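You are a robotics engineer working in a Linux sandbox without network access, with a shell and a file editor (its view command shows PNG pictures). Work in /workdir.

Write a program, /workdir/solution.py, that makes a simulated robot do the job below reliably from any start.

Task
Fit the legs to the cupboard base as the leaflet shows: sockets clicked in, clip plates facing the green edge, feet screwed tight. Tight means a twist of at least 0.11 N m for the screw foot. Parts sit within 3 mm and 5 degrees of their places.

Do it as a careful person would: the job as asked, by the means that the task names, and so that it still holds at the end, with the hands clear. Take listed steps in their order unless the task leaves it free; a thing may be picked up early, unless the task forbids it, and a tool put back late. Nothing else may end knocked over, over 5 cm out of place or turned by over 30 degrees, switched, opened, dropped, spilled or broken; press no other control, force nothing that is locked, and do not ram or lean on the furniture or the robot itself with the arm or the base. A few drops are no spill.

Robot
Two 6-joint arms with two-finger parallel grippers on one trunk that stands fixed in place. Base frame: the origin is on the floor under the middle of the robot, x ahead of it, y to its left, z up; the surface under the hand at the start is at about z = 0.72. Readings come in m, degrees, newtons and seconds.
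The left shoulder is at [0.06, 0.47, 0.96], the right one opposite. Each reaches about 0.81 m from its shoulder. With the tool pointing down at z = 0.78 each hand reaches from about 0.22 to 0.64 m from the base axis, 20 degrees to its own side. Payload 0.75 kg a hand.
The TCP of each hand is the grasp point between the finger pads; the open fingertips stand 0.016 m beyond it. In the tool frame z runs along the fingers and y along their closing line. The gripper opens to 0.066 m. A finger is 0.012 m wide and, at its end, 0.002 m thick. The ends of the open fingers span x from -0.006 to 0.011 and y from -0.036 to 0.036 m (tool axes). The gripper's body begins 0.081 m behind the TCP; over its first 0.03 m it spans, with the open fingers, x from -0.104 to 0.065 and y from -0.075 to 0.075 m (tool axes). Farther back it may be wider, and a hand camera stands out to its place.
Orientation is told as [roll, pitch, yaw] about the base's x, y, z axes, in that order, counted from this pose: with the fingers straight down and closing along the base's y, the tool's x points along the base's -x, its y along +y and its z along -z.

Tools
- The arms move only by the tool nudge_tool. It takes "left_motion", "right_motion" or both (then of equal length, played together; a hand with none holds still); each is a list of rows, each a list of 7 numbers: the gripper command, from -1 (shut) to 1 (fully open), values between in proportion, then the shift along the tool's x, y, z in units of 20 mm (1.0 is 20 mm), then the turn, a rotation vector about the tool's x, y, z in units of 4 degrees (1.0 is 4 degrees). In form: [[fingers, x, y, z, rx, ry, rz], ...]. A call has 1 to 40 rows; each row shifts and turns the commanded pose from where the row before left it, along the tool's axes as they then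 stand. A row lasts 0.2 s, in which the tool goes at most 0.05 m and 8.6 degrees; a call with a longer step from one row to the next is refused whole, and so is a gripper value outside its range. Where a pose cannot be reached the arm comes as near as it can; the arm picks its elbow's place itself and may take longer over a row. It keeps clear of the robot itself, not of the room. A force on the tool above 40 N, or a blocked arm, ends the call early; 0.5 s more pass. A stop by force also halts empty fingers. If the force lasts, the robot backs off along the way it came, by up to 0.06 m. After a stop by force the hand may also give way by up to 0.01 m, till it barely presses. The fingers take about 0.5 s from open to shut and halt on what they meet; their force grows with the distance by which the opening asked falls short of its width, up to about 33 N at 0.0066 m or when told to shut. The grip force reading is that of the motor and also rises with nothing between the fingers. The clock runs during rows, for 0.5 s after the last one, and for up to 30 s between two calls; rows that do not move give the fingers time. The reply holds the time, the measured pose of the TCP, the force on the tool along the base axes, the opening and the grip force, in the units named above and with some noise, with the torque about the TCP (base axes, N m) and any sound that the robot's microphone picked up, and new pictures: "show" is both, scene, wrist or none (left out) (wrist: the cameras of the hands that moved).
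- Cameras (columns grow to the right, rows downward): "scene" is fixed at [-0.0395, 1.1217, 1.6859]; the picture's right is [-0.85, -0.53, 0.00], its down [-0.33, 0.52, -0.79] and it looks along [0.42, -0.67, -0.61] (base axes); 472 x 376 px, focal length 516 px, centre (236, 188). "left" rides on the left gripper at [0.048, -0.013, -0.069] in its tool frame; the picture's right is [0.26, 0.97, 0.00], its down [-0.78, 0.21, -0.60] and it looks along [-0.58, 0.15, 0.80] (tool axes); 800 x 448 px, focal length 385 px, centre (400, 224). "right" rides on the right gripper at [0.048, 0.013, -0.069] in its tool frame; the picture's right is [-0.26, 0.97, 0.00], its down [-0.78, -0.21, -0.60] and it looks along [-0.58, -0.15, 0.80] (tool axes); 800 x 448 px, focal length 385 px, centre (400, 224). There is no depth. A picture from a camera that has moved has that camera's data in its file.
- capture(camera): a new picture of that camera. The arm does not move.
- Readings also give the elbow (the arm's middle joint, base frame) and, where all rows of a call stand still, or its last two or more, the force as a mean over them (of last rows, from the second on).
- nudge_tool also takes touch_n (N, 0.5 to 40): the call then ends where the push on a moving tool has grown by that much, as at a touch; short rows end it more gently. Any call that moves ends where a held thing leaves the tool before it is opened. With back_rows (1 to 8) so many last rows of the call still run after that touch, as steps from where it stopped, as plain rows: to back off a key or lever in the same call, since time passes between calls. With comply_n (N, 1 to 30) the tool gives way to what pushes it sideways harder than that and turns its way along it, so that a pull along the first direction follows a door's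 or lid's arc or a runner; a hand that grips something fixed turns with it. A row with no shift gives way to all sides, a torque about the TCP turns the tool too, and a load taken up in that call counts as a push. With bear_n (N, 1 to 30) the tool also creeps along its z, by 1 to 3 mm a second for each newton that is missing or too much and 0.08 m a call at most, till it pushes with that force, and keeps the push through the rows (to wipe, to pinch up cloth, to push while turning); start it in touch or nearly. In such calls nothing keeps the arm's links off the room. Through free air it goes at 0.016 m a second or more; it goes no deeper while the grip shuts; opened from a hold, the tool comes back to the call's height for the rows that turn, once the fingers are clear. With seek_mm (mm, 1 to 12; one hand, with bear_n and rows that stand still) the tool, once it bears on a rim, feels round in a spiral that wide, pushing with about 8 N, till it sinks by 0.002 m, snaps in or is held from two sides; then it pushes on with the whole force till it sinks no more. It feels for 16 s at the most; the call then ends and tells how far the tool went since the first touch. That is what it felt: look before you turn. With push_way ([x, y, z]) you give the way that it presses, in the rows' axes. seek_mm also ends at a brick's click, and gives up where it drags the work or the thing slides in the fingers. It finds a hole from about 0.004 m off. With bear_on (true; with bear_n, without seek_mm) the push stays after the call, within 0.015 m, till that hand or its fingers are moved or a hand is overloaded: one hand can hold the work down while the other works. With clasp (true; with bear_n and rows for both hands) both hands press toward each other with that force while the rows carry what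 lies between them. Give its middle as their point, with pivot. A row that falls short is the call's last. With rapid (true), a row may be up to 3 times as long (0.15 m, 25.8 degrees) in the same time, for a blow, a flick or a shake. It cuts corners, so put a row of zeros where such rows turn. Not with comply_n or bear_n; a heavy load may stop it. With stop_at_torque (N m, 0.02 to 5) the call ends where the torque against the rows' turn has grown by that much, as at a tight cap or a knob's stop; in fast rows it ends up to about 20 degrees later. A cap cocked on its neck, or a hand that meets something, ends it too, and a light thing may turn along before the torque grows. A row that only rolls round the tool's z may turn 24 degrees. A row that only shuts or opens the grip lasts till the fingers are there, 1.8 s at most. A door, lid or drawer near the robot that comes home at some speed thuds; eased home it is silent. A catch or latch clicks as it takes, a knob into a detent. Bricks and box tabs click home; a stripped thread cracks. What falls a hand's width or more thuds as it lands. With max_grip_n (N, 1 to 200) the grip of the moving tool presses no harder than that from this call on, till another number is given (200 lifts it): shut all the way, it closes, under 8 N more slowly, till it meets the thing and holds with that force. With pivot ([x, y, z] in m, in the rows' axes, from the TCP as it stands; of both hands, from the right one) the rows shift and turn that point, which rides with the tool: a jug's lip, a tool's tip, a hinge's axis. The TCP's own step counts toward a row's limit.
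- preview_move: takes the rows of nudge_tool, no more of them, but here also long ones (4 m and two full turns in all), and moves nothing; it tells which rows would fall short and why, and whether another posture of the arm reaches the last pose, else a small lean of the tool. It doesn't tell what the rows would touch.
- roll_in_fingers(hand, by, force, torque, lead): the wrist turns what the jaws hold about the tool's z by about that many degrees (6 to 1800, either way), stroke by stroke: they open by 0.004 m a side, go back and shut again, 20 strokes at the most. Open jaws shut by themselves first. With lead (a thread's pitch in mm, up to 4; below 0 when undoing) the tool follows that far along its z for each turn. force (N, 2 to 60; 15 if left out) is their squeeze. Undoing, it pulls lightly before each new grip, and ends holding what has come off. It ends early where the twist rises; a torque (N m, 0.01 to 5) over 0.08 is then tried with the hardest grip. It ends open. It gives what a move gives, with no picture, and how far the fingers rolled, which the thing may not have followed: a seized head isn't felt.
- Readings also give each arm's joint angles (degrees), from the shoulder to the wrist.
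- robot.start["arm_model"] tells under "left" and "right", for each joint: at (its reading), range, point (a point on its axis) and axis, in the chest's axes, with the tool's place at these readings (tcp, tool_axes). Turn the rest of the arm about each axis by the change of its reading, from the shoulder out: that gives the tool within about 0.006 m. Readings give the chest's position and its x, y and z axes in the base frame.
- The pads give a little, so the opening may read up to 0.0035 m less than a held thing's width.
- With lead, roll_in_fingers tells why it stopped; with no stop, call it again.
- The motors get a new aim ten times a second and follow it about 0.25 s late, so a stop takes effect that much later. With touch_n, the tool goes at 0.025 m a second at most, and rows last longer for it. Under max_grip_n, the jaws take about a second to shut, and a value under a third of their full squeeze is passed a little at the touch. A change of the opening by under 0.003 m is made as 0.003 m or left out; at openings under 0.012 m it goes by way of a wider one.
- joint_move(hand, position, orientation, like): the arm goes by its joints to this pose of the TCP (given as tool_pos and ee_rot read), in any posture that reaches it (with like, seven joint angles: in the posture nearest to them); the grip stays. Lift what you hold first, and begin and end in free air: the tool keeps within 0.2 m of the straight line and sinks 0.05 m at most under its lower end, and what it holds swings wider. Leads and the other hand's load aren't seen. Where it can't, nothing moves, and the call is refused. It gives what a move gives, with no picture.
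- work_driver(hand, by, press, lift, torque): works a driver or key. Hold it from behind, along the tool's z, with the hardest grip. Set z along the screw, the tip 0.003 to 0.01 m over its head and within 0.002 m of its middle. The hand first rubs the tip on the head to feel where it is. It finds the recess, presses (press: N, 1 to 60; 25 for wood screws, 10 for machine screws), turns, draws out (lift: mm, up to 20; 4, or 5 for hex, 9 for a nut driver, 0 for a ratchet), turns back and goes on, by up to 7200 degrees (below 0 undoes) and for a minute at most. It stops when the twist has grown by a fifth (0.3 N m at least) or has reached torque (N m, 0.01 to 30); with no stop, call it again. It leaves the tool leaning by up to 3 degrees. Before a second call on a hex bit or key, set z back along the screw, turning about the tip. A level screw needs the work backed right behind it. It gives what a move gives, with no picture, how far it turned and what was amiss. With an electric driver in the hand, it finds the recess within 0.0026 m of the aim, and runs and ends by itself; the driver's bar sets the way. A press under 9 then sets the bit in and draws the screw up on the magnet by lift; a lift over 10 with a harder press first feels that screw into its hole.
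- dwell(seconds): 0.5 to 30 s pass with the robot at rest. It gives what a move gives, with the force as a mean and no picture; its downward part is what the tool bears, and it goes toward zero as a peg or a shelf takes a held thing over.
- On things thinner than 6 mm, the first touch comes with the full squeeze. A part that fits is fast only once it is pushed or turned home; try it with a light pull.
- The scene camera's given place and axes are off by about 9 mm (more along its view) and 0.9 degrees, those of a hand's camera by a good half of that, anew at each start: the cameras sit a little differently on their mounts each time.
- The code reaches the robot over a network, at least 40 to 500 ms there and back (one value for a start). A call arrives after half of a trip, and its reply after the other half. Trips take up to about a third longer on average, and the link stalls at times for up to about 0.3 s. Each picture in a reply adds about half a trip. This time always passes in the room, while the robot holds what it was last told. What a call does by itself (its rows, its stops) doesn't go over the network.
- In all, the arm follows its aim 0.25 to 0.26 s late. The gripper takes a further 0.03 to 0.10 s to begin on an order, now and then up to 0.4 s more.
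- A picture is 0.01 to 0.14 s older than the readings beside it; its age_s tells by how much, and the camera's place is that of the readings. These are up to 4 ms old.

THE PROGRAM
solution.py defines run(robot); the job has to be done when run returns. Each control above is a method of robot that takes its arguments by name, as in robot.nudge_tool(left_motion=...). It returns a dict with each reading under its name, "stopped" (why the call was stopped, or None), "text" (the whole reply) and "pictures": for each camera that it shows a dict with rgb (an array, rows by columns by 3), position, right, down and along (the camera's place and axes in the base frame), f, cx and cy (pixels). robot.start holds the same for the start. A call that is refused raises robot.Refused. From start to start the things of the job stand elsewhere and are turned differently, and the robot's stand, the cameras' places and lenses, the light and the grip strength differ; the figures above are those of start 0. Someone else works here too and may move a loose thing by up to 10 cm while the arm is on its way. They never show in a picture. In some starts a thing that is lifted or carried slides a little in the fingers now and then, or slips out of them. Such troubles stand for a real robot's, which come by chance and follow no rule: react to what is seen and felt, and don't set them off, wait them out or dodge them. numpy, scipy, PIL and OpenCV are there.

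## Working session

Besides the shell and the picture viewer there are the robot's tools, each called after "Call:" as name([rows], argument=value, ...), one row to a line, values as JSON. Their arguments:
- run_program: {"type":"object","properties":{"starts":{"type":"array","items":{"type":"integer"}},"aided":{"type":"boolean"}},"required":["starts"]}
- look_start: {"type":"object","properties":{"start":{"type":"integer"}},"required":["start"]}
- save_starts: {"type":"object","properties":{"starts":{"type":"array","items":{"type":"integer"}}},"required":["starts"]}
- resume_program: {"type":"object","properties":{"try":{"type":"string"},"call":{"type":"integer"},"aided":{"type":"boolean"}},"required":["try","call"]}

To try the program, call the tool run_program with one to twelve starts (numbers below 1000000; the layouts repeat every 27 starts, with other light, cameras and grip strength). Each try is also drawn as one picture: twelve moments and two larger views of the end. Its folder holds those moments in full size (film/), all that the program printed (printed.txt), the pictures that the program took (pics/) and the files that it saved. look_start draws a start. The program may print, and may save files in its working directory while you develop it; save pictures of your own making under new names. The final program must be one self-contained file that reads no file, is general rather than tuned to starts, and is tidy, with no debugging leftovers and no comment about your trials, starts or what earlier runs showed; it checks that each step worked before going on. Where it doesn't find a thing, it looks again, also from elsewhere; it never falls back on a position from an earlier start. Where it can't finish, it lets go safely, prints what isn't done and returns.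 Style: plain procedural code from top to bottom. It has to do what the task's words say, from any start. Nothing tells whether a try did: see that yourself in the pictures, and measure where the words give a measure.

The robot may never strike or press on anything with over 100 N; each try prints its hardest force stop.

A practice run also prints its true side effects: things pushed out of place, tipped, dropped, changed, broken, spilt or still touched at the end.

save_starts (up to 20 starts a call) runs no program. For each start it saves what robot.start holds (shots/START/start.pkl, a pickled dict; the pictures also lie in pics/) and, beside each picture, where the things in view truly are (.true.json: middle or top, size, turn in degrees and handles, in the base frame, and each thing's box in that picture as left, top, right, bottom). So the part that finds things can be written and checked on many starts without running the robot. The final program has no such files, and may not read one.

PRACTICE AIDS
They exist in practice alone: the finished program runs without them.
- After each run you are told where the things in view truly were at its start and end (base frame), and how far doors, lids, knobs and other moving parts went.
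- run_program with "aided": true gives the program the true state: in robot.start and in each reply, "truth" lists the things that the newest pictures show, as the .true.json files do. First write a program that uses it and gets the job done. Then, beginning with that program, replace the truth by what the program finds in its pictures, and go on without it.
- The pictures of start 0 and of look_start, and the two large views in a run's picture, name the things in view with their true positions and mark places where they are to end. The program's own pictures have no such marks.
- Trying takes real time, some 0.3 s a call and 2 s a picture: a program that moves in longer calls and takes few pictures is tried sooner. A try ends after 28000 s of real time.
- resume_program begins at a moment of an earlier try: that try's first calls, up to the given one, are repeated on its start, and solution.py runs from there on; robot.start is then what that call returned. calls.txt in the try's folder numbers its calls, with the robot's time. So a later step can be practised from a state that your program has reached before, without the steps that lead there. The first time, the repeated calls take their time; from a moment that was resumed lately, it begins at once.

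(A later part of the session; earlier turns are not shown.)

```bash
cd /workdir; cat src/c_see.py src/d_move.py
```

```text
# ---------------------------------------------------------------- fitting outlines to pictures

def new_view(picture, camera):
    """A picture with its camera. In "tone" all that is light or coloured stands out from the black parts."""
    rgb = cv2.GaussianBlur(np.asarray(picture["rgb"], np.float32), (0, 0), 0.8)
    layers = {"rgb": rgb, "grey": rgb.mean(axis=2), "blue": rgb[..., 2], "tone": 2 * rgb.max(axis=2) - rgb.min(axis=2)}
    return {**{name: np.minimum(layer + 0.5, 255).astype(np.uint8) for name, layer in layers.items()},
            "camera": camera, "f": picture["f"], "centre": np.array([picture["cx"], picture["cy"]]) - 0.5,
            "hidden": np.zeros(rgb.shape[:2], np.uint8)}


def pixels(view, points):
    """Pixels of points that are given in the camera's frame."""
    return view["centre"] + view["f"] * points[..., :2] / np.maximum(points[..., 2:], 0.004)


def sample(image, at):
    at = np.asarray(at, np.float32)
    flat = at.reshape(-1, 2)
    flat = np.vstack([flat, np.zeros((-len(flat) % 256 or 256, 2), np.float32)]).reshape(-1, 256, 2)
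    values = cv2.remap(image, flat, None, cv2.INTER_LINEAR, borderMode=cv2.BORDER_REPLICATE).astype(np.float32)
    return values.reshape((-1,) + image.shape[2:])[:at.size // 2].reshape(at.shape[:-1] + image.shape[2:])


def inside(view, at, margin=4):
    rows, columns = view["grey"].shape
    return ((at[..., 0] > margin) & (at[..., 0] < columns - 1 - margin)
            & (at[..., 1] > margin) & (at[..., 1] < rows - 1 - margin))


def paint(view, T, pieces, mask=None):
    """The pixels that the convex pieces of a thing at T cover."""
    mask = np.zeros_like(view["hidden"]) if mask is None else mask
    seen = inverse(view["camera"]) @ T
    for piece in pieces:
        points = moved(seen, piece)
        if points[:, 2].max() > 0.01:
            corners = cv2.convexHull(np.round(pixels(view, points) * 4).astype(np.int32))
            cv2.fillConvexPoly(mask, corners, 255, shift=2)
    return mask


def widened(mask, by):
    return cv2.dilate(mask, cv2.getStructuringElement(cv2.MORPH_ELLIPSE, (2 * by + 1,) * 2))


def grid_pixels(view, xs, ys, z):
    """The pixels of a level grid of points, and which of these are in sight."""
    here = moved(inverse(view["camera"]), np.stack(np.broadcast_arrays(xs[:, None], ys[None, :], z), axis=-1))
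    at = pixels(view, here)
    return at, inside(view, at) & (here[..., 2] > 0.05) & (sample(view["hidden"], at) == 0)


def along_edges(view, seen, starts, ends):
    """Points along edges a few pixels apart, with the picture's direction to the right of each edge."""
    a, b = moved(seen, starts), moved(seen, ends)
    spans = np.linalg.norm(pixels(view, b) - pixels(view, a), axis=1)
    reached = np.cumsum(np.clip(spans, 0, 900))
    marks = np.arange(1.5, reached[-1], 3.0)
    edge = np.searchsorted(reached, marks)
    share = ((reached[edge] - marks) / np.clip(spans[edge], 1e-6, 900))[:, None]
    points = ends[edge] + share * (starts[edge] - ends[edge])
    here = moved(seen, points)
    run = pixels(view, here + 0.01 * (b - a)[edge]) - pixels(view, here)
    run /= np.linalg.norm(run, axis=1, keepdims=True) + 1e-12
    ahead = here[:, 2] > 0.015
    return points[ahead], np.c_[-run[:, 1], run[:, 0]][ahead]


def silhouette(view, T, pieces):
    """Points on the outline of a thing, with the outward direction in the picture."""
    seen = inverse(view["camera"]) @ T
    starts, ends = [], []
    for piece in pieces:
        hull = cv2.convexHull(pixels(view, moved(seen, piece)).astype(np.float32), clockwise=True, returnPoints=False)[:, 0]
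        starts.append(piece[hull])
        ends.append(piece[np.roll(hull, -1)])
    points, outward = along_edges(view, seen, np.vstack(starts), np.vstack(ends))
    free = sample(paint(view, T, pieces), pixels(view, moved(seen, points)) + 2.0 * outward) < 100
    return points[free], outward[free]


def loop_edges(view, T, loop):
    """Points along a loop that runs anticlockwise round a face, with the direction away from that face."""
    return along_edges(view, inverse(view["camera"]) @ T, loop, np.roll(loop, -1, axis=0))


def find_edges(image, at, outward, sense, reach):
    """Search across each point for an edge; sense 1 is bright outside, -1 dark outside, 0 either."""
    steps = np.arange(-reach - 3, reach + 3.1, 0.5)
    values = sample(image, at[:, None] + steps[None, :, None] * outward[:, None])
    rise = values[:, 3:] - values[:, :-3]
    rise = np.where(sense[:, None] == 0, np.abs(rise), rise * sense[:, None])
    middle = steps[3:] - 0.75
    best = 2 + np.argmax((rise * np.exp(-0.5 * (middle / (reach + 1.0)) ** 2))[:, 2:-2], axis=1)
    index = np.arange(len(at))
    a, b, c = rise[index, best - 1], rise[index, best], rise[index, best + 1]
    offset = middle[best] + 0.5 * np.clip(0.5 * (a - c) / np.minimum(a - 2 * b + c, -1e-6), -1, 1)
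    return offset, np.where((b >= a) & (b >= c), b, 0)


def fit(views, A, B, outline, spread, reaches, channel="grey"):
    """Move a thing at A @ B by a small step between the two, till its outline lies on the pictures' edges.

    outline(view, T) gives points, their outward directions and the sense of each edge; spread is the step's
    covariance beforehand. Returned are the pose, the step, what the pictures alone say of it, and how many
    outline points were in sight and on an edge.
    """
    step, prior = np.zeros(6), np.linalg.inv(spread)
    known, told, on_edge, in_sight = np.zeros((6, 6)), np.zeros(6), 0, 0
    for reach in reaches:
        slopes, offsets, in_sight = [], [], 0
        frame = A @ from_step(step)
        for view in views:
            points, outward, sense = outline(view, frame @ B)
            seen = inverse(view["camera"]) @ frame
            local = moved(B, points)
            here = moved(seen, local)
            at = pixels(view, here)
            keep = inside(view, at) & (sample(view["hidden"], at) == 0)
            if not keep.any():
                continue
            in_sight += int(keep.sum())
            offset, strength = find_edges(view[channel], at[keep], outward[keep], sense[keep], reach)
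            good = (strength > 4) & (sample(view["hidden"], at[keep] + offset[:, None] * outward[keep]) == 0)
            here, normal, local = here[keep][good], outward[keep][good], local[keep][good]
            pull = np.c_[normal, -(normal * here[:, :2]).sum(axis=1) / here[:, 2]] * view["f"] / here[:, 2:]
            pull = pull @ seen[:3, :3]
            slopes.append(np.c_[pull, np.cross(local, pull)])
            offsets.append(offset[good])
        if not slopes:
            break
        J, r = np.vstack(slopes), np.concatenate(offsets)
        change = np.zeros(6)
        for scale in np.array([1.0, 0.6, 0.35, 0.2, 0.2]) * (reach + 1.0):
            weights = 1 / (1 + ((r - J @ change) / scale) ** 2) ** 2 / max(1.5, 0.6 * reach) ** 2
            known, told = J.T @ (J * weights[:, None]), J.T @ (weights * r)
            change = np.linalg.solve(known + prior, told - prior @ step)
        on_edge = int((np.abs(r - J @ change) < max(1.0, reach - 1.0)).sum())
        told = told + known @ step
        step = to_step(from_step(step) @ from_step(change))
    return {"pose": A @ from_step(step) @ B, "step": step, "known": known, "told": told,
            "on_edge": on_edge, "in_sight": in_sight, "share": on_edge / max(in_sight, 1)}


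def spread_of(shifts, turns):
    return np.diag(np.r_[np.ones(3) * shifts, np.ones(3) * turns] ** 2)


def panel_outline(view, T, legs=()):
    """The panel's edges and holes, and the flanges on the given legs. An edge is left out where the panel's side shows
    as a thin strip, whose two borders could be mistaken for each other."""
    points, outward = loop_edges(view, T, PANEL_FACE)
    top, bottom = (pixels(view, moved(inverse(view["camera"]) @ T, points - (0, 0, down))) for down in (0, PANEL_Z - BOARD_Z))
    strip = ((bottom - top) * outward).sum(axis=1)
    plain = (strip < 1) | (strip > 12) | (points[:, 0] < -0.1319)
    edges = [(points[plain], outward[plain])] + [loop_edges(view, T, hole) for hole in HOLE_RIMS]
    light_inside = sum(len(points) for points, _ in edges)
    edges += [silhouette(view, T, [FLANGE + HOLES[leg]]) for leg in legs]
    points, outward = (np.vstack(column) for column in zip(*edges))
    return points, outward, np.where(np.arange(len(points)) < light_inside, -1, 1)

# ---------------------------------------------------------------- moving the arms

FULL_OPENING = 0.066
JOINT_LOW = np.array([-165, -92, 23, -165, 9, -168]) * DEG
JOINT_HIGH = np.array([165, 68.5, 165, 165, 120, 168]) * DEG
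AIM_LOW = np.array([-174, -103, 16, -174, 4, -174]) * DEG
AIM_HIGH = np.array([174, 69.6, 175, 174, 125, 174]) * DEG
STIFFNESS = np.array([80.0, 195.0, 240.0, 20.0, 70.0, 20.0])
SHOULDER_DOWN = np.array([0, 1.0, 0, 0, 0, 0])
LONGEST_REACH = 0.6035
TRAVEL_Z = 0.91
BACK_OFF = 0.06
STILL_ROWS = 4
PARKED = backward(shift(0.2, 0, 0.03) @ FINGERS_DOWN)
PAD = np.array([0.003, 0, 0.007])


def within_limits(q):
    return bool(((q > JOINT_LOW) & (q < JOINT_HIGH)).all())


def new_arm(start, hand):
    q = read_joints(start, hand)
    return {"hand": hand, "q": q, "aim": q.copy(), "grip": 1.0, "opening": FULL_OPENING,
            "play": np.zeros((6, 2)), "play_doubt": np.tile(np.diag([0.3, 0.15]) ** 2, (6, 1, 1)),
            "mount": inverse(shift(*SHOULDERS[hand]) @ forward(q)) @ picture_pose(start["pictures"][hand]),
            "model": np.r_[np.zeros(6), SHOULDERS[hand], np.zeros(9)], "sightings": [], "part": None, "parked": False}


def tool_of(arm):
    return true_tool(arm["model"], arm["q"])


def resting_error(arm, q, way):
    """How far friction and weight leave each joint from its aim, after moving it in the given directions."""
    load = weight_on(q)
    sag = np.array([0, 0.185, 0.1, 0, 0.2, 0]) * load
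    friction = np.array([0.15, 0.46 + 0.09 * abs(load[1]), 0.4, 0.17, 0.2, 0.17])
    return (sag + arm["play"][:, 0] - way * (friction + arm["play"][:, 1])) * DEG


def learn_play(arm, way, missed):
    """Update the middle and the half width of each joint's play from how far a gentle move has missed."""
    for joint in np.flatnonzero(np.abs(way) > 0.9):
        effect = np.array([1, -np.sign(way[joint])])
        doubt = arm["play_doubt"][joint] + np.diag([0.12, 0.04]) ** 2
        gain = doubt @ effect / (effect @ doubt @ effect + 0.18 ** 2)
        arm["play"][joint] = np.clip(arm["play"][joint] + gain * np.clip(missed[joint] / DEG, -1.2, 1.2), -1.5, 1.5)
        arm["play_doubt"][joint] = doubt - np.outer(gain, effect @ doubt)


def note_reply(job, reply):
    job["reply"] = reply
    for hand in HANDS:
        arm = job[hand]
        arm["q"], arm["opening"] = read_joints(reply, hand), reply[hand + "_grip_width"]
        if arm["part"]:
            arm["part"]["pose"] = tool_of(arm) @ arm["held"]
            arm["part"]["fast"] |= arm["part"]["kind"] == "socket" and "snap" in reply["text"]


def row_steps(q_from, q_to, stride):
    """Joint angles on the straight way between two postures, a row apart."""
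    marks = [forward(q_from + (q_to - q_from) * share) for share in np.linspace(0, 1, 5)]
    steps = np.array([to_step(inverse(A) @ B) for A, B in zip(marks, marks[1:])])
    need = max(np.linalg.norm(steps[:, :3], axis=1).max() / stride, np.linalg.norm(steps[:, 3:], axis=1).max() / (7 * DEG))
    count = max(1, int(np.ceil(4 * need)))
    return [q_from + (q_to - q_from) * (i + 1) / count for i in range(count)]


def rows_for(aims, grips):
    poses = [forward(q) for q in aims]
    return [[float(grip), *(to_step(inverse(A) @ B) / np.repeat([0.02, 4 * DEG], 3)).tolist()]
            for A, B, grip in zip(poses, poses[1:], grips)]


def send(job, arm, rows, **options):
    arm["parked"] = False
    note_reply(job, job["robot"].nudge_tool(**{arm["hand"] + "_motion": rows}, **options))
    return job["reply"]


def drive(job, arm, goals, stride=0.045, **options):
    """Send the motors through a list of aims; False if they were stopped on the way."""
    aims = [arm["aim"]]
    for goal in goals:
        aims += row_steps(aims[-1], np.clip(goal, AIM_LOW, AIM_HIGH), stride)
    rows = rows_for(aims, [arm["grip"]] * len(aims))
    for first in range(0, len(rows), 40):
        reply = send(job, arm, rows[first:first + 40], **(options if first + 40 >= len(rows) else {}))
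        arm["aim"] = aims[min(first + 40, len(rows))]
        if reply["stopped"] or "out of reach" in reply["text"]:
            arm["aim"] = arm["q"].copy()
            return False
    return True


def restate_aim(job, arm):
    """Tell the motors their aim afresh: it creeps while the wrist turns something that is fixed."""
    T, robot = shift(*SHOULDERS[arm["hand"]]) @ forward(arm["aim"]) @ FINGERS_DOWN, job["robot"]
    try:
        note_reply(job, robot.joint_move(hand=arm["hand"], position=T[:3, 3].tolist(), like=job["reply"][arm["hand"] + "_joint angles"],
                                         orientation=Rotation.from_matrix(T[:3, :3]).as_euler("xyz", degrees=True).tolist()))
    except robot.Refused:
        ease(job, arm)


def push_offsets(arm, q, force):
    """How far past its place each joint must aim for the finger pads to push with a force."""
    here, *beside = (moved(true_tool(arm["model"], q + 1e-5 * unit), PAD) for unit in np.eye(7, 6, -1))
    return (beside - here) / 1e-5 @ force / STIFFNESS


def aims_along(arm, path, stride, error, force=None):
    """Aims that take the joints through a list of postures, each past its place by what friction will keep back."""
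    aims, before, way = [], arm["q"], np.zeros(6)
    for goal in path:
        for q in row_steps(before, goal, stride):
            way = np.clip((q - before) / (0.08 * DEG), -1, 1)
            error = error + np.abs(way) * (resting_error(arm, q, np.sign(way)) - error)
            aims.append(q - error + (0 if force is None else push_offsets(arm, q, force)))
            before = q
    return aims, way


def follow(job, arm, path, stride=0.03, learn=False, force=None, **options):
    """Take the joints through a list of postures. A gentle move in free air may be used to learn their play."""
    aims, way = aims_along(arm, path, stride, arm["q"] - arm["aim"], force)
    if not drive(job, arm, aims + aims[-1:] * (STILL_ROWS if "show" in options else 0), **options):
        return False
    if learn:
        learn_play(arm, way, arm["q"] - path[-1])
    return True


def in_reach(arm, tool):
    """The posture for a tool pose, drawn in toward the shoulder where that is too far out."""
    wrist = moved(tool, (0, 0, -WRIST_TO_TCP)) - arm["model"][6:9]
    over = max(0.0, 1 - np.sqrt(LONGEST_REACH ** 2 - wrist[2] ** 2) / length(wrist[:2]))
    return joints_for(arm["model"], shift(*(-over * wrist[:2])) @ tool)


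def straight(arm, tool, start=None):
    """Postures that take the tool along a straight line."""
    start = tool_of(arm) if start is None else start
    count = 1 + int(length(tool[:3, 3] - start[:3, 3]) / 0.02)
    return [in_reach(arm, between(start, tool, (i + 1) / count)) for i in range(count)]


def backed_off(arm, tool):
    """The tool drawn back along its fingers, and set steeper where the wrist would else come straight."""
    toward = heading(tool[:3, 2])
    for steeper in np.arange(0, 21, 5) * DEG:
        back = tool @ shift(z=-BACK_OFF)
        back[:3, :3] = (turn_z(toward) @ turn_y(steeper) @ turn_z(-toward) @ tool)[:3, :3]
        q = in_reach(arm, back)
        if within_limits(q) and q[4] > 15 * DEG:
            break
    return back


def grip_for(opening):
    return float(np.clip(2 * opening / FULL_OPENING - 1, -1, 1))


def set_fingers(job, arm, opening, **options):
    arm["grip"] = grip_for(opening)
    return drive(job, arm, [arm["aim"]], **options)


def miss_of(arm, tool, point=PAD):
    return moved(tool_of(arm), point) - moved(tool, point)


def settle(job, arm, tool, point=PAD, within=1.0 * MM, tries=4):
    """In free air, correct the joints till a point that rides with the tool stands at its place."""
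    for left in range(tries, -1, -1):
        miss = miss_of(arm, tool, point)
        if length(miss[:2]) < within and abs(miss[2]) < within + 1.5 * MM:
            return True
        if not left or not follow(job, arm, [in_reach(arm, tool)], stride=0.008, learn=length(miss) < 0.02):
            return False


def ease(job, arm):
    """Take the load off the joints without moving them."""
    return drive(job, arm, [arm["q"] - resting_error(arm, arm["q"], np.zeros(6))], 0.012)
```

```bash
cd /workdir; cat src/e_calib.py
```

```text
# ---------------------------------------------------------------- learning where the arms truly are

MODEL_SPREAD = np.r_[np.full(6, 0.06), 0.03, 0.03, 0.002, 0.004, 0.004, 0.009, np.full(3, 0.007), np.full(3, 0.001)]


def camera_slopes(arm, q):
    """How the camera's pose changes with each figure of the arm's model."""
    back = inverse(true_camera(arm["model"], arm["mount"], q))
    changes = [back @ true_camera(arm["model"] + 1e-5 * unit, arm["mount"], q) for unit in np.eye(18)]
    return np.array([[T[0, 3], T[1, 3], T[2, 3], T[2, 1], T[0, 2], T[1, 0]] for T in changes]).T / 1e-5


def refit_model(arm, afresh=False):
    """Fit the arm's model to all camera poses that the panel has shown, and to the fingers' place in the picture."""
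    for _ in range(5 if afresh else 2):
        known = np.diag(MODEL_SPREAD ** -2)
        told = known @ (arm["guess"] - arm["model"])
        if "fingers" in arm:
            known[9:15, 9:15] += arm["fingers"]["known"]
            told[9:15] += arm["fingers"]["known"] @ (arm["fingers"]["step"] - arm["model"][9:15])
        for sighting in arm["sightings"]:
            if afresh or "slopes" not in sighting:
                sighting["slopes"] = camera_slopes(arm, sighting["q"])
            miss = to_step(inverse(true_camera(arm["model"], arm["mount"], sighting["q"])) @ sighting["camera"])
            sighting["misfit"] = miss @ sighting["known"] @ miss
            weight = sighting["known"] / (1 if afresh else 1 + sighting["misfit"] / 20)
            known += sighting["slopes"].T @ weight @ sighting["slopes"]
            told += sighting["slopes"].T @ weight @ miss
        arm["doubt"] = np.linalg.inv(known)
        arm["model"] = arm["model"] + arm["doubt"] @ told


def blurred(known, spread):
    """What is still known after an unknown step of the given spread."""
    return np.linalg.inv(np.linalg.inv(known + np.eye(6)) + spread)


def sight_panel(view, outline, spread, reaches):
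    """The camera's pose as the panel's edges show it."""
    found = fit([view], view["camera"], inverse(view["camera"]), outline, spread, reaches)
    found["camera"] = view["camera"] @ from_step(-np.linalg.solve(found["known"] + np.linalg.inv(spread) / 100, found["told"]))
    found["likely"] = inverse(found["pose"]) @ view["camera"]
    return found


def add_sighting(arm, q, found):
    arm["sightings"].append({"q": q, "camera": found["camera"], "known": blurred(found["known"], spread_of(0.3 * MM, 0.04 * DEG))})


def finger_outline(view, T):
    points, outward = silhouette(view, T, finger_blades(view["opening"]))
    tips = points[:, 2] > -0.018
    return points[tips], outward[tips], np.ones(tips.sum())


def sight_fingers(arm, views):
    """The camera's place on its mount, from the fingers' outline: they alone stay dark in all pictures."""
    usual = np.percentile([view["grey"] for view in views], 65, axis=0).astype(np.float32)
    tries = []
    for x, y, z in product((-4, 4), (-4, 4), (-16, -8, 0, 8, 16)):
        camera = arm["mount"] @ shift(x * MM, y * MM, z * MM)
        view = dict(views[0], grey=usual, camera=camera, hidden=np.zeros(usual.shape, np.uint8))
        found = fit([view], camera, inverse(camera), finger_outline, spread_of(6 * MM, 0.5 * DEG), (20, 10, 5, 2))
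        tries.append((found["share"], inverse(found["pose"]) @ camera))
    camera = max(tries, key=lambda one: one[0])[1]
    found = fit([dict(view, camera=camera)], camera, inverse(camera), finger_outline, spread_of(6 * MM, 0.5 * DEG), (3, 2, 2))
    if found["share"] > 0.4:
        arm["fingers"] = {"step": to_step(inverse(arm["mount"]) @ inverse(found["pose"]) @ camera),
                          "known": blurred(found["known"], spread_of(0.3 * MM, 0.15 * DEG))}
        arm["model"][9:12] = arm["fingers"]["step"][:3]
    return found


def renew(arm, view):
    """Give a view the camera's pose as the arm's model now has it, and mark what the fingers hide."""
    view["camera"] = true_camera(arm["model"], arm["mount"], view["q"])
    fingers = paint(view, true_tool(arm["model"], view["q"]), finger_pieces(view["opening"]))
    view["hidden"] = widened(fingers, 4 if "fingers" in arm else 20)


def calibrate(arm, views):
    """Fit the arm's model to pictures of the panel; True if they agree with it."""
    arm["guess"] = arm["model"].copy()
    sight_fingers(arm, views)
    for reaches in ((24, 16, 10, 6, 3, 2), (6, 3, 2, 2)):
        first_pass = not arm["sightings"]
        arm["sightings"] = []
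        for view in views:
            renew(arm, view)
            turns = (-4 * DEG, 0, 4 * DEG) if first_pass and len(arm["sightings"]) < 3 else (0,)
            tries = [sight_panel(dict(view, camera=view["camera"] @ from_step([0, 0, 0, a, b, 0])), panel_outline,
                                 spread_of(0.01, 0.05), reaches)
                     for a in turns for b in turns]
            found = max(tries, key=lambda one: one["on_edge"])
            if found["on_edge"] > 120:
                add_sighting(arm, view["q"], found)
                if first_pass:
                    refit_model(arm, afresh=True)
        refit_model(arm, afresh=True)
        refit_model(arm)
    arm["lasting"] = arm["model"]
    for view in views:
        renew(arm, view)
    return sum(sighting["misfit"] < 30 for sighting in arm["sightings"]) >= 4


def view_from(job, arm):
    """The hand camera's picture of the last reply, with what the fingers hide marked."""
    view = new_view(job["reply"]["pictures"][arm["hand"]], true_camera(arm["model"], arm["mount"], arm["q"]))
    view.update(q=arm["q"], opening=arm["opening"], hand=arm["hand"])
    renew(arm, view)
    return view


def look_posture(arm, point, distance, turn, tilt):
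    """The posture within reach that looks at a point from about the wished distance, side and tilt."""
    toward = heading(np.asarray(point) - arm["model"][6:9])
    for less, more in sorted(product((0, 0.3, 0.6, 1), np.arange(0, 50, 5) * DEG), key=lambda pair: 0.3 * pair[0] + pair[1]):
        tool = aimed(toward + turn * (1 - less), tilt + more)
        camera = tool @ arm["mount"]
        tool[:3, 3] = point - camera[:3, 2] * distance - camera[:3, 3]
        tool[2, 3] = max(tool[2, 3], TRAVEL_Z + 0.04 * np.sin(max(tilt + more, 0)))
        q = joints_for(arm["model"], tool)
        if within_limits(q):
            return q
    return None


def look(job, arm, point, distance, turn, tilt):
    """Views of a point: one, or none where the arm cannot get there."""
    q = look_posture(arm, np.asarray(point, float), distance, turn * DEG * SIDE[arm["hand"]], tilt * DEG)
    arm["grip"] = 1.0
    if q is None or not travel(job, arm, q, show="wrist"):
        return []
    return [view_from(job, arm)]


def park(job, arm):
    if not arm["parked"]:
        travel(job, arm, PARKED)
        arm["parked"] = True


def spot_panel(view):
    """The rough pose of the white panel in a picture: a bright, even square with darker surroundings."""
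    cell = 0.006
    xs, ys = np.arange(-0.3, 0.3, cell), np.arange(-0.45, 0.45, cell)
    at, seen = grid_pixels(view, xs, ys, PANEL_Z)
    white = sample(view["blue"], at) * seen
    best, place = 35, None
    u, v = np.meshgrid(*[np.arange(-36, 37) * cell] * 2, indexing="ij")
    for yaw in np.arange(-40, 41, 8) * DEG:
        out = np.maximum(np.abs(u * np.cos(yaw) + v * np.sin(yaw)), np.abs(v * np.cos(yaw) - u * np.sin(yaw)))
        means = []
        for area in (out < 0.125, (out > 0.14) & (out < 0.165)):
            total, squares, share = (cv2.filter2D(layer.astype(np.float32), -1, area / area.sum(), borderType=cv2.BORDER_CONSTANT)
                                     for layer in (white, white ** 2, seen))
            mean = total / np.maximum(share, 0.5)
            means.append((mean, np.sqrt(np.abs(squares / np.maximum(share, 0.5) - mean ** 2)), share))
        score = (means[0][0] - means[0][1] - means[1][0]) * (means[1][2] > 0.45)
        i, j = np.unravel_index(score.argmax(), score.shape)
        if score[i, j] > best:
            best, place = score[i, j], shift(xs[i], ys[j]) @ turn_z(yaw)
    return place


def colour_along(views, x):
    """The middle colour of a line across the panel."""
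    line = np.c_[np.full(21, x), np.linspace(-0.1, 0.1, 21), np.full(21, PANEL_Z)]
    colours = [(1.0, 1.0, 1.0)]
    for view in views:
        at = pixels(view, moved(inverse(view["camera"]), line))
        colours += list(sample(view["rgb"], at[inside(view, at) & (sample(view["hidden"], at) == 0)]))
    return np.median(colours, axis=0)


def green_edge_in_front(views):
    red, green, blue = colour_along(views, -0.137) / colour_along(views, -0.05)
    return green > red and green > 1.15 * blue


PANEL_LOOKS = [((-0.03, 0), 0.35, 0, 5), ((0, 0), 0.3, 35, 20), ((-0.02, 0), 0.32, -30, 12), ((0.03, 0), 0.32, 10, 35),
               ((-0.03, 0), 0.25, -15, 20), ((-0.1, 0), 0.36, 0, -5), ((-0.03, 0), 0.21, 20, 30)]


def find_panel(job, arm):
    """Find the panel with this arm's camera, and learn from it how the arm truly stands; returns the pictures."""
    for across, turn in ((0, 0), (0.2, -20), (-0.2, 20), (0, 30), (0, -30)):
        arm["model"] = np.r_[np.zeros(6), SHOULDERS[arm["hand"]] - (WORK_AHEAD, 0, 0), np.zeros(9)]
        arm["sightings"] = []
        arm.pop("guess", None)
        views = look(job, arm, (-0.03, across, PANEL_Z), 0.42, turn, 8)
        place = spot_panel(views[0]) if views else None
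        if place is None:
            continue
        arm["model"][6:9] = moved(inverse(place), arm["model"][6:9])
        arm["model"][0] -= heading(place[:3, 0])
        for point, distance, side, tilt in PANEL_LOOKS:
            views += look(job, arm, (*point, PANEL_Z), distance, side, tilt)
        if calibrate(arm, views) and green_edge_in_front(views):
            return views
    return []
```

```bash
cd /workdir; cat src/f_parts.py
```

```text
# ---------------------------------------------------------------- finding the parts

CELL = 0.003
RIM = 20
GRID = [np.arange(-0.34, 0.26, CELL), np.arange(-0.48, 0.48, CELL), np.arange(TABLE_Z, 0.85, CELL)]
GROUND = ground_under(block(*GRID[:2], (0,))).reshape(len(GRID[0]), -1)


def darkness(view, full=0.52):
    """0 where a pixel is as light as the board, 1 where it has no more than a given share of that light."""
    if "light" not in view:
        value = cv2.medianBlur(view["rgb"].max(axis=2), 5).astype(np.float32)
        view["light"] = value / np.float32(np.clip(np.median(value[view["hidden"] == 0]), 130, 185))
    return np.clip((0.68 - view["light"]) / (0.68 - full), 0, 1)


def edginess(view):
    """0 where the picture is even, 1 at a clear edge."""
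    steps = cv2.morphologyEx(view["blue"], cv2.MORPH_GRADIENT, np.ones((3, 3))).astype(np.float32)
    return cv2.GaussianBlur(np.clip((steps - 4) / 10, 0, 1), (0, 0), 1)


def sweep(views, measure):
    """A volume over the bench: for each cell the mean of a measure over the views that show it."""
    xs, ys, zs = GRID
    sums = np.zeros((len(zs), len(xs), len(ys), 2), np.float32)
    for view in views:
        seen = (view["hidden"] == 0).astype(np.float32)
        layers = cv2.merge([seen, measure(view) * seen])
        lens = np.array([[view["f"], 0, view["centre"][0]], [0, view["f"], view["centre"][1]], [0, 0, 1]])
        for k, z in enumerate(zs):
            H = lens @ inverse(view["camera"])[:3] @ np.array([[0, CELL, xs[0]], [CELL, 0, ys[0]], [0, 0, z], [0, 0, 1]])
            depth = (H[2, 0] * np.arange(len(ys)) + H[2, 1] * np.arange(len(xs))[:, None] + H[2, 2]).astype(np.float32)
            weight = np.clip((0.62 - depth) / 0.3, 0, 1) * (depth > 0.05)
            level = cv2.warpPerspective(layers, H, depth.shape[::-1], flags=cv2.INTER_LINEAR | cv2.WARP_INVERSE_MAP)
            sums[k] += level * weight[..., None]
    return sums[..., 1] / np.maximum(sums[..., 0], 1.2)


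def over_ground(volume, ground):
    """A volume with its levels counted from the given heights, and an empty rim round it."""
    levels = np.arange(32)[:, None, None] + np.round((ground - TABLE_Z) / CELL).astype(int)
    return np.pad(np.take_along_axis(volume, np.minimum(levels, len(volume) - 1), axis=0), ((0, 0), (RIM, RIM), (RIM, RIM)))


def gathered(volume, points):
    """The volume's mean over a set of points, for the points set down on each cell of the ground."""
    total = np.zeros(GROUND.shape, np.float32)
    for i, j, k in np.round(points / CELL).astype(int):
        total += volume[np.clip(k, 0, len(volume) - 1), RIM + i:RIM + i + total.shape[0], RIM + j:RIM + j + total.shape[1]]
    return total / len(points)


def peaks(scored, least, count):
    """The best poses, well apart, among turned poses that come with the ground they rest on and their scores at each place."""
    best, which, rests = -np.inf, 0, []
    for T, ground, scores in scored:
        which = np.where(scores > best, len(rests), which)
        best = np.maximum(best, scores)
        rests.append((T, ground))
    found = []
    while len(found) < count and best.max() > least:
        i, j = np.unravel_index(best.argmax(), best.shape)
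        T, ground = rests[which[i, j]]
        found.append(shift(GRID[0][i], GRID[1][j], ground[i, j]) @ T)
        best[max(i - 7, 0):i + 8, max(j - 7, 0):j + 8] = -1
    return found


def round_guesses(views, rests, full):
    """Where a black part may rest: its inside is dark in all views, its surroundings are not."""
    dark, guesses = over_ground(sweep(views, partial(darkness, full=full)), GROUND), []
    for kind, slant, sunk in rests:
        points = block(*[np.arange(-0.036, 0.037, 0.006)] * 2, np.arange(sunk + 0.003, 0.1, 0.005))
        out = outside_by(kind, points)
        body, shell = points[out < -0.002], points[(out > 0.004) & (out < 0.009)]
        body, shell = (some[np.linspace(0, len(some) - 1, 50).astype(int)] for some in (body, shell))
        scored = []
        for yaw in np.arange(0, 180 if kind == "tube" else 360, 15) * DEG if slant % 180 else (0,):
            T = shift(z=-sunk) @ turn_z(yaw) @ resting(kind, slant)
            around = moved(T, shell)
            scored.append((T, GROUND, 2 * gathered(dark, moved(T, body)) - 1 - gathered(dark, around[around[:, 2] > 0.006])))
        guesses += [(kind, T) for T in peaks(scored, 0.05, 18)]
    return guesses


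def clip_scores(volumes, rests):
    """For a clip in each of some rests and headings, how well the edges that show from above stand out at each place."""
    points = np.vstack([np.linspace(a, b, 1 + int(length(b - a) / 0.006), endpoint=False) for a, b in CLIP_EDGES])
    for slant, spin in rests:
        T = resting("clip", slant, spin)
        hidden = np.mean([behind_clip(points, up @ T[:3, :3]) for up in ring(0.5, 1, 7)], axis=0)
        for ground, edges in volumes[:1 + (len(rests) > 1)]:
            around = gathered(edges, ring(0.042, 0.012, 16))
            for yaw in np.arange(0, 360, 15) * DEG:
                yield turn_z(yaw) @ T, ground, gathered(edges, moved(turn_z(yaw) @ T, points[hidden < 0.3])) - 0.7 * around


def clip_guesses(views):
    """Where a clip may rest. One that leans on an edge stands on the lower ground beside it."""
    edges = sweep(views, edginess)
    volumes = [(ground, over_ground(edges, ground)) for ground in (GROUND, cv2.erode(GROUND, np.ones((15, 15))))]
    return [("clip", T) for rests in CLIP_RESTS for T in peaks(clip_scores(volumes, rests), 0.1, 10)]


def round_outline(kind, view, T):
    """A round part's silhouette; from near by, also the rim of its bore and the outer edges of a tube's rings."""
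    edges = [silhouette(view, T, PIECES[kind])]
    seen, eye = inverse(view["camera"]) @ T, (inverse(T) @ view["camera"])[:3, 3]
    if kind in BORES and length(eye - MIDDLES[kind]) < 0.2:
        radius, top = BORES[kind]
        if eye[2] - top > 0.1 * length(eye[:2]):
            edges.append(loop_edges(view, T, ring(radius, top)))
        if kind == "tube":
            for z, way in ((0.0758, -1), (0.0818, 1)):
                near_side = moved(turn_z(heading(eye) - 45 * DEG), ring(0.016, z)[:11])[::way]
                edges.append(along_edges(view, seen, near_side[:-1], near_side[1:]))
    points, outward = (np.vstack(column) for column in zip(*edges))
    placed = moved(T, points)
    shown = placed[:, 2] > ground_under(placed) + 0.002
    return points[shown], outward[shown], np.ones(shown.sum())


def clip_outline(view, T):
    """The edges of a clip that can be seen, once where several coincide. It is grey, so either side of them may be the lighter."""
    seen, eye = inverse(view["camera"]) @ T, (inverse(T) @ view["camera"])[:3, 3]
    sides = wrapped(heading(eye) + np.array([1, -1]) * np.arccos(min(1, 0.0205 / length(eye[:2]))))
    flanks = [[moved(turn_z(side), block((0.0205,), (0,), (0, 0.018)))] for side in sides if 23 * DEG < abs(side) < CLIP_ANGLES[-1]]
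    edges = np.vstack([CLIP_EDGES, *flanks])
    points, outward = along_edges(view, seen, edges[:, 0], edges[:, 1])
    shown = np.flatnonzero(~behind_clip(points, eye - points, view.get("on_tube", False)))
    at = pixels(view, moved(seen, points[shown])) @ (1, 1j)
    shown = shown[~np.triu(np.abs(at - at[:, None]) < 1.8, 1).any(axis=0)]
    return points[shown], outward[shown], np.zeros(len(shown))


def hiding(view, parts):
    """The view with the given parts left out of account."""
    mask = np.zeros_like(view["hidden"])
    for part in parts:
        paint(view, part["pose"], PIECES[part["kind"]], mask)
    return dict(view, hidden=view["hidden"] | widened(mask, 3))


# What may explain a picture of the panel, from the usual to the rare: the joints' unread play and the panel's slide,
# with how far to seek its edges, and how many of their points must be found.
SURPRISES = [(0.04 * DEG, 0.2 * MM, (8, 4, 2, 2), 60, 0.6), (0.3 * DEG, 0.5 * MM, (12, 6, 3, 2, 2), 80, 0.7),
             (0.3 * DEG, 8 * MM, (30, 16, 8, 4, 2, 2), 110, 0.8)]


def sight(job, arm, view):
    """Let what a view shows of the panel improve the arm's model: for good, and a little more for this posture alone."""
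    arm["model"] = arm["lasting"]
    renew(arm, view)
    legs = [part["leg"] for part in job["parts"] if part["kind"] == "socket" and part["fast"] and part["leg"] is not None]
    shown = hiding(view, [dict(part, kind="socket over flange") if part["kind"] == "socket" and part["leg"] in legs else part
                          for part in job["parts"]])
    slopes = camera_slopes(arm, view["q"])
    shoves = np.zeros((18, 3))
    shoves[[6, 7, 0, 6, 7], [0, 1, 2, 2, 2]] = 1, 1, 4, -4 * arm["model"][7], 4 * arm["model"][6]
    for play, slide, reaches, least, share in SURPRISES:
        doubt, passing = arm["doubt"] + shoves @ shoves.T * slide ** 2, np.diag(np.r_[np.full(6, play ** 2), np.zeros(12)])
        spread = slopes @ (doubt + passing) @ slopes.T + spread_of(0.2 * MM, 0.03 * DEG)
        found = sight_panel(shown, partial(panel_outline, legs=legs), 4 * spread + spread_of(1 * MM, 0.2 * DEG), reaches)
        miss, weight = to_step(inverse(view["camera"]) @ found["camera"]), blurred(found["known"], spread)
        if found["on_edge"] > least and found["share"] > share and miss @ weight @ miss < 20:
            arm["lasting"] = arm["lasting"] + doubt @ slopes.T @ weight @ miss
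            arm["model"] = arm["lasting"] + passing @ slopes.T @ weight @ miss
            arm["doubt"] = doubt - doubt @ slopes.T @ weight @ slopes @ doubt
            break
    renew(arm, view)
    return view


def views_of(views, point, most=8):
    """The nearest views that show a point."""
    near = []
    for view in views:
        here = moved(inverse(view["camera"]), point)
        at = pixels(view, here)[None]
        if here[2] > 0.03 and inside(view, at, 15)[0] and sample(view["hidden"], at)[0] == 0:
            near.append((length(here), view))
    return [view for _, view in sorted(near, key=lambda pair: pair[0])[:most]]


def fit_part(views, kind, T, spread, reaches, frame=None):
    """Fit a part's outline to the views. Its "worth" is high where the outline lies on edges and nothing gainsays it."""
    frame = shift(*moved(T, MIDDLES[kind])) if frame is None else frame
    outline = clip_outline if kind == "clip" else partial(round_outline, kind)
    found = fit(views, frame, inverse(frame) @ T, outline, spread, reaches, "blue" if kind == "clip" else "tone")
    found["worth"] = found["share"] * min(1, found["in_sight"] / 60)
    if kind != "clip":
        light = 0
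        for view in views:
            points, outward, _ = outline(view, found["pose"])
            at = pixels(view, moved(inverse(view["camera"]) @ found["pose"], points)) - 3 * outward
            matt = (points[:, 2] < 0.044) | (kind != "foot")
            light += (matt & inside(view, at) & (sample(view["hidden"], at) == 0) & (sample(darkness(view), at) < 0.3)).sum()
        found["worth"] -= light / max(found["in_sight"], 1)
    return found


def ringed_end_up(views, T):
    """A tube's pose with z toward the end that bears the light rings."""
    marks = []
    for view in views:
        eye = (inverse(T) @ view["camera"])[:2, 3]
        line = block(*(eye / length(eye) * 0.016)[:, None], np.arange(-3, 89) * MM)
        grey = sample(view["grey"], pixels(view, moved(inverse(view["camera"]) @ T, line)))
        ends = np.array([grey[:24], grey[::-1][:24]])
        floor = np.maximum(np.minimum.accumulate(ends, axis=1), np.minimum.accumulate(ends[:, ::-1], axis=1)[:, ::-1])
        marks.append((ends - floor).max(axis=1))
    low_end, high_end = np.median(marks, axis=0)
    return T @ shift(z=0.085) @ turn_y(np.pi) if low_end > high_end + 8 else T


def clashes(kind, T, parts):
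    here = moved(T, MIDDLES[kind])
    return any(length((here - middle(part))[:2]) < 0.028 for part in parts)


def missing(job, kind):
    return COUNTS[kind] - sum(part["kind"] == kind for part in job["parts"])


def new_part(kind, T, leg=None):
    return {"kind": kind, "pose": T, "leg": leg, "fast": False, "failed": [], "waiting": False, "tries": 0}


def on_leg(job, kind, leg):
    return next((part for part in job["parts"] if part["kind"] == kind and part["leg"] == leg), None)


def way_in(job, kind, leg):
    """A part's poses where it first meets a leg and where it comes to rest, on the axis of what carries it."""
    height, slide, carrier = SEATS[kind]
    axis = on_leg(job, carrier, leg)["pose"] if carrier else shift(*HOLES[leg])
    return [shift(*moved(axis, (0, 0, PANEL_Z + z - axis[2, 3]))[:2], PANEL_Z + z) @ turn_z(np.pi) for z in (height + slide, height)]


def detect_on_legs(job, views):
    """Add to the known parts those that have been lost from sight, but sit on a leg."""
    for kind, leg in STEPS:
        carrier = SEATS[kind][2]
        if missing(job, kind) and not on_leg(job, kind, leg) and (not carrier or on_leg(job, carrier, leg)):
            part = new_part(kind, way_in(job, kind, leg)[1], leg)
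            shown = views_of(views, middle(part))
            if len(shown) > 1 and sight_resting(job, shown, part, least=0.58):
                job["parts"].append(part)


def fit_guess(views, kind, T, spread):
    """Fit a guessed part. A clip's edges may be mistaken for any others, so many of them must fit, and closely."""
    found = fit_part(views, kind, T, spread, (9, 5, 3))
    if found["worth"] > 0.22:
        found = fit_part(views, kind, found["pose"], spread, (5, 3, 2 if kind == "clip" else 3))
    if kind == "clip":
        found["worth"] *= min(1, found["in_sight"] / 250)
    return found


def refit_about(views, kind, found, spread):
    """A poor fit may have caught the wrong edges: start it again a little way off or turned over, as long as that helps."""
    for _ in range(3):
        T, before = found["pose"], found["worth"]
        centre = shift(*moved(T, MIDDLES[kind]))
        starts = [T @ shift(z=z * MM) for z in (9, -9)] + [shift(*aside) @ T for aside in ring(0.012, 0, 6)]
        starts += [centre @ turn_z(turn * DEG) @ inverse(centre) @ T for turn in (25, -25)]
        for start in starts + [T @ shift(z=2 * MIDDLES[kind][2]) @ turn_y(np.pi) @ turn_z(np.pi)]:
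            found = max(found, fit_guess(views, kind, start, spread), key=lambda one: one["worth"])
        if found["worth"] < before + 0.03 or found["worth"] > 0.8:
            break
    return found


def detect(job, views, fallen, least):
    """Add to the known parts the standing or fallen ones that the views show. Returns where fainter ones may be."""
    spread = spread_of(6 * MM, 8 * DEG) if fallen else spread_of((6 * MM, 6 * MM, 2 * MM), (1 * DEG, 1 * DEG, 8 * DEG))
    shown, guesses, tried, hints = [hiding(view, job["parts"]) for view in views], [], [], []
    if any(missing(job, kind) for kind in DRUMS):
        guesses += round_guesses(views, STANDING + FALLEN * fallen, 0.3 if fallen else 0.52)
    if missing(job, "clip") and fallen:
        guesses += clip_guesses(shown)
    for kind, T in guesses:
        near = views_of(shown, moved(T, MIDDLES[kind]))
        if len(near) >= 2 and not clashes(kind, T, job["parts"]) and clutter_at(moved(T, MIDDLES[kind])) < 0.785:
            tried.append((fit_guess(near, kind, T, spread), kind, near))
    tried.sort(key=lambda one: -one[0]["worth"])
    doubtful = [index for index, (found, kind, _) in enumerate(tried) if fallen and missing(job, kind) and 0.22 < found["worth"] < 0.8]
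    for index in doubtful[:8]:
        found, kind, near = tried[index]
        tried[index] = refit_about(near, kind, found, spread), kind, near
    taken = list(job["parts"])
    for found, kind, near in sorted(tried, key=lambda one: -one[0]["worth"]):
        part = new_part(kind, ringed_end_up(near, found["pose"]) if kind == "tube" else found["pose"])
        if found["worth"] > 0.22 and not clashes(kind, part["pose"], taken) and not buried(kind, part["pose"]):
            taken.append(part)
            if missing(job, kind) and found["worth"] > (0.54 if kind == "clip" else least):
                job["parts"].append(part)
            elif missing(job, kind):
                hints.append(middle(part))
    return hints


def in_the_way(job, part):
    """The parts that may hide a part. A clip on a leg lies in front of its socket and of its tube's lower half."""
    others = [other for other in job["parts"] if other is not part]
    if part["kind"] != "clip" or part["leg"] is None:
        return others
    return ([other for other in others if other["leg"] != part["leg"] or other["kind"] == "foot"]
            + [dict(on_leg(job, "tube", part["leg"]), kind="tube over clip")])


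def sight_part(job, views, part, starts, spread, frame=None, least=0.45):
    """Correct a part's pose from views of it, trying from several poses; False if they don't show it there."""
    views = [dict(hiding(view, in_the_way(job, part)), on_tube=part["leg"] is not None) for view in views]
    best = {"worth": least}
    for T in starts:
        found = fit_part(views, part["kind"], T, spread, (16, 10, 5, 3, 2), frame)
        best = found if found["worth"] > best["worth"] + 0.02 else best
        if best["worth"] > 0.85:
            break
    part["pose"] = best.get("pose", part["pose"])
    return "pose" in best


def sight_resting(job, views, part, least=0.45):
    """As sight_part, for a part that is loose on the bench or sits on a leg."""
    starts = [part["pose"] @ shift(z=z * MM) for z in (0, 4, -4) + (9, -9) * (lean(part["pose"]) > 45 * DEG)]
    if part["leg"] is None:
        tilt = 1.5 * DEG if lean(part["pose"]) < 8 * DEG else 5 * DEG
        return sight_part(job, views, part, starts, spread_of((5 * MM, 5 * MM, 2 * MM), (tilt, tilt, 8 * DEG)))
    if part["kind"] == "clip":
        starts += [part["pose"] @ turn_z(turn * DEG) for turn in sorted(range(-168, 181, 12), key=abs)[1:]]
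    spread = spread_of((0.6 * MM, 0.6 * MM, 3 * MM), (2.5 * DEG, 2.5 * DEG, 8 * DEG))
    return sight_part(job, views, part, starts, spread, shift(*HOLES[part["leg"]]), least)


def forget(job, part):
    job["parts"] = [other for other in job["parts"] if other is not part]


SURVEY_LOOKS = [((-0.14, 0.27), 0.33, -35, 0), ((0.05, 0.25), 0.3, -25, 5), ((-0.14, 0.25), 0.33, 45, 0), ((0.04, 0.24), 0.3, 40, 5),
                ((-0.17, 0.05), 0.33, 35, 0), ((-0.17, 0.05), 0.33, -25, -8), ((-0.14, -0.15), 0.36, -10, 20)]
WIDER_LOOKS = [((0.05, 0.4), 0.3, 0, 10), ((-0.1, 0.4), 0.3, -40, 0), ((-0.24, 0.36), 0.3, 20, -15), ((-0.25, 0.22), 0.3, -30, -15),
               ((-0.25, 0.1), 0.3, 10, -15), ((-0.25, -0.02), 0.3, -20, -5), ((-0.05, 0.18), 0.28, 0, 0), ((0.08, 0.05), 0.3, 10, 25)]


def looks_with(job, arm, looks):
    """Views from a list of looks that are told for the left arm, and mirrored for the right."""
    return [sight(job, arm, view) for (x, y), distance, turn, tilt in looks
            for view in look(job, arm, (x, y * SIDE[arm["hand"]], 0.77), distance, turn, tilt)]


def looks_about(point):
    return [(hand, [((point[0], point[1] * SIDE[hand]), 0.32, turn, tilt) for turn, tilt in ((-40, 0), (0, 15), (45, 0))])
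            for hand in HANDS if point[1] * SIDE[hand] > -0.12]


def search(job, near=None, views=()):
    """Look for the parts that are missing: round a place, then over the whole bench, and from near by at what may be one."""
    views, visited = list(views), [] if near is None else [near]
    rounds = [looks_about(point) for point in visited] + [[(hand, looks) for hand in HANDS] for looks in (SURVEY_LOOKS, WIDER_LOOKS)]
    while rounds:
        for hand, looks in rounds.pop(0):
            views += looks_with(job, job[hand], looks)
        for part in job["parts"]:
            shown = views_of(views, middle(part))
            if part["leg"] is None and len(shown) > 2 and not sight_resting(job, shown, part):
                forget(job, part)
        detect_on_legs(job, views)
        detect(job, views, False, 0.72)
        hints = [hint for hint in detect(job, views, True, 0.58) if all(length(hint - point) > 0.06 for point in visited)]
        if not any(missing(job, kind) for kind in COUNTS):
            return
        if hints and len(visited) < 4:
            visited.append(hints[0])
            rounds.insert(0, looks_about(hints[0]))
    detect(job, views, True, 0.45)
```

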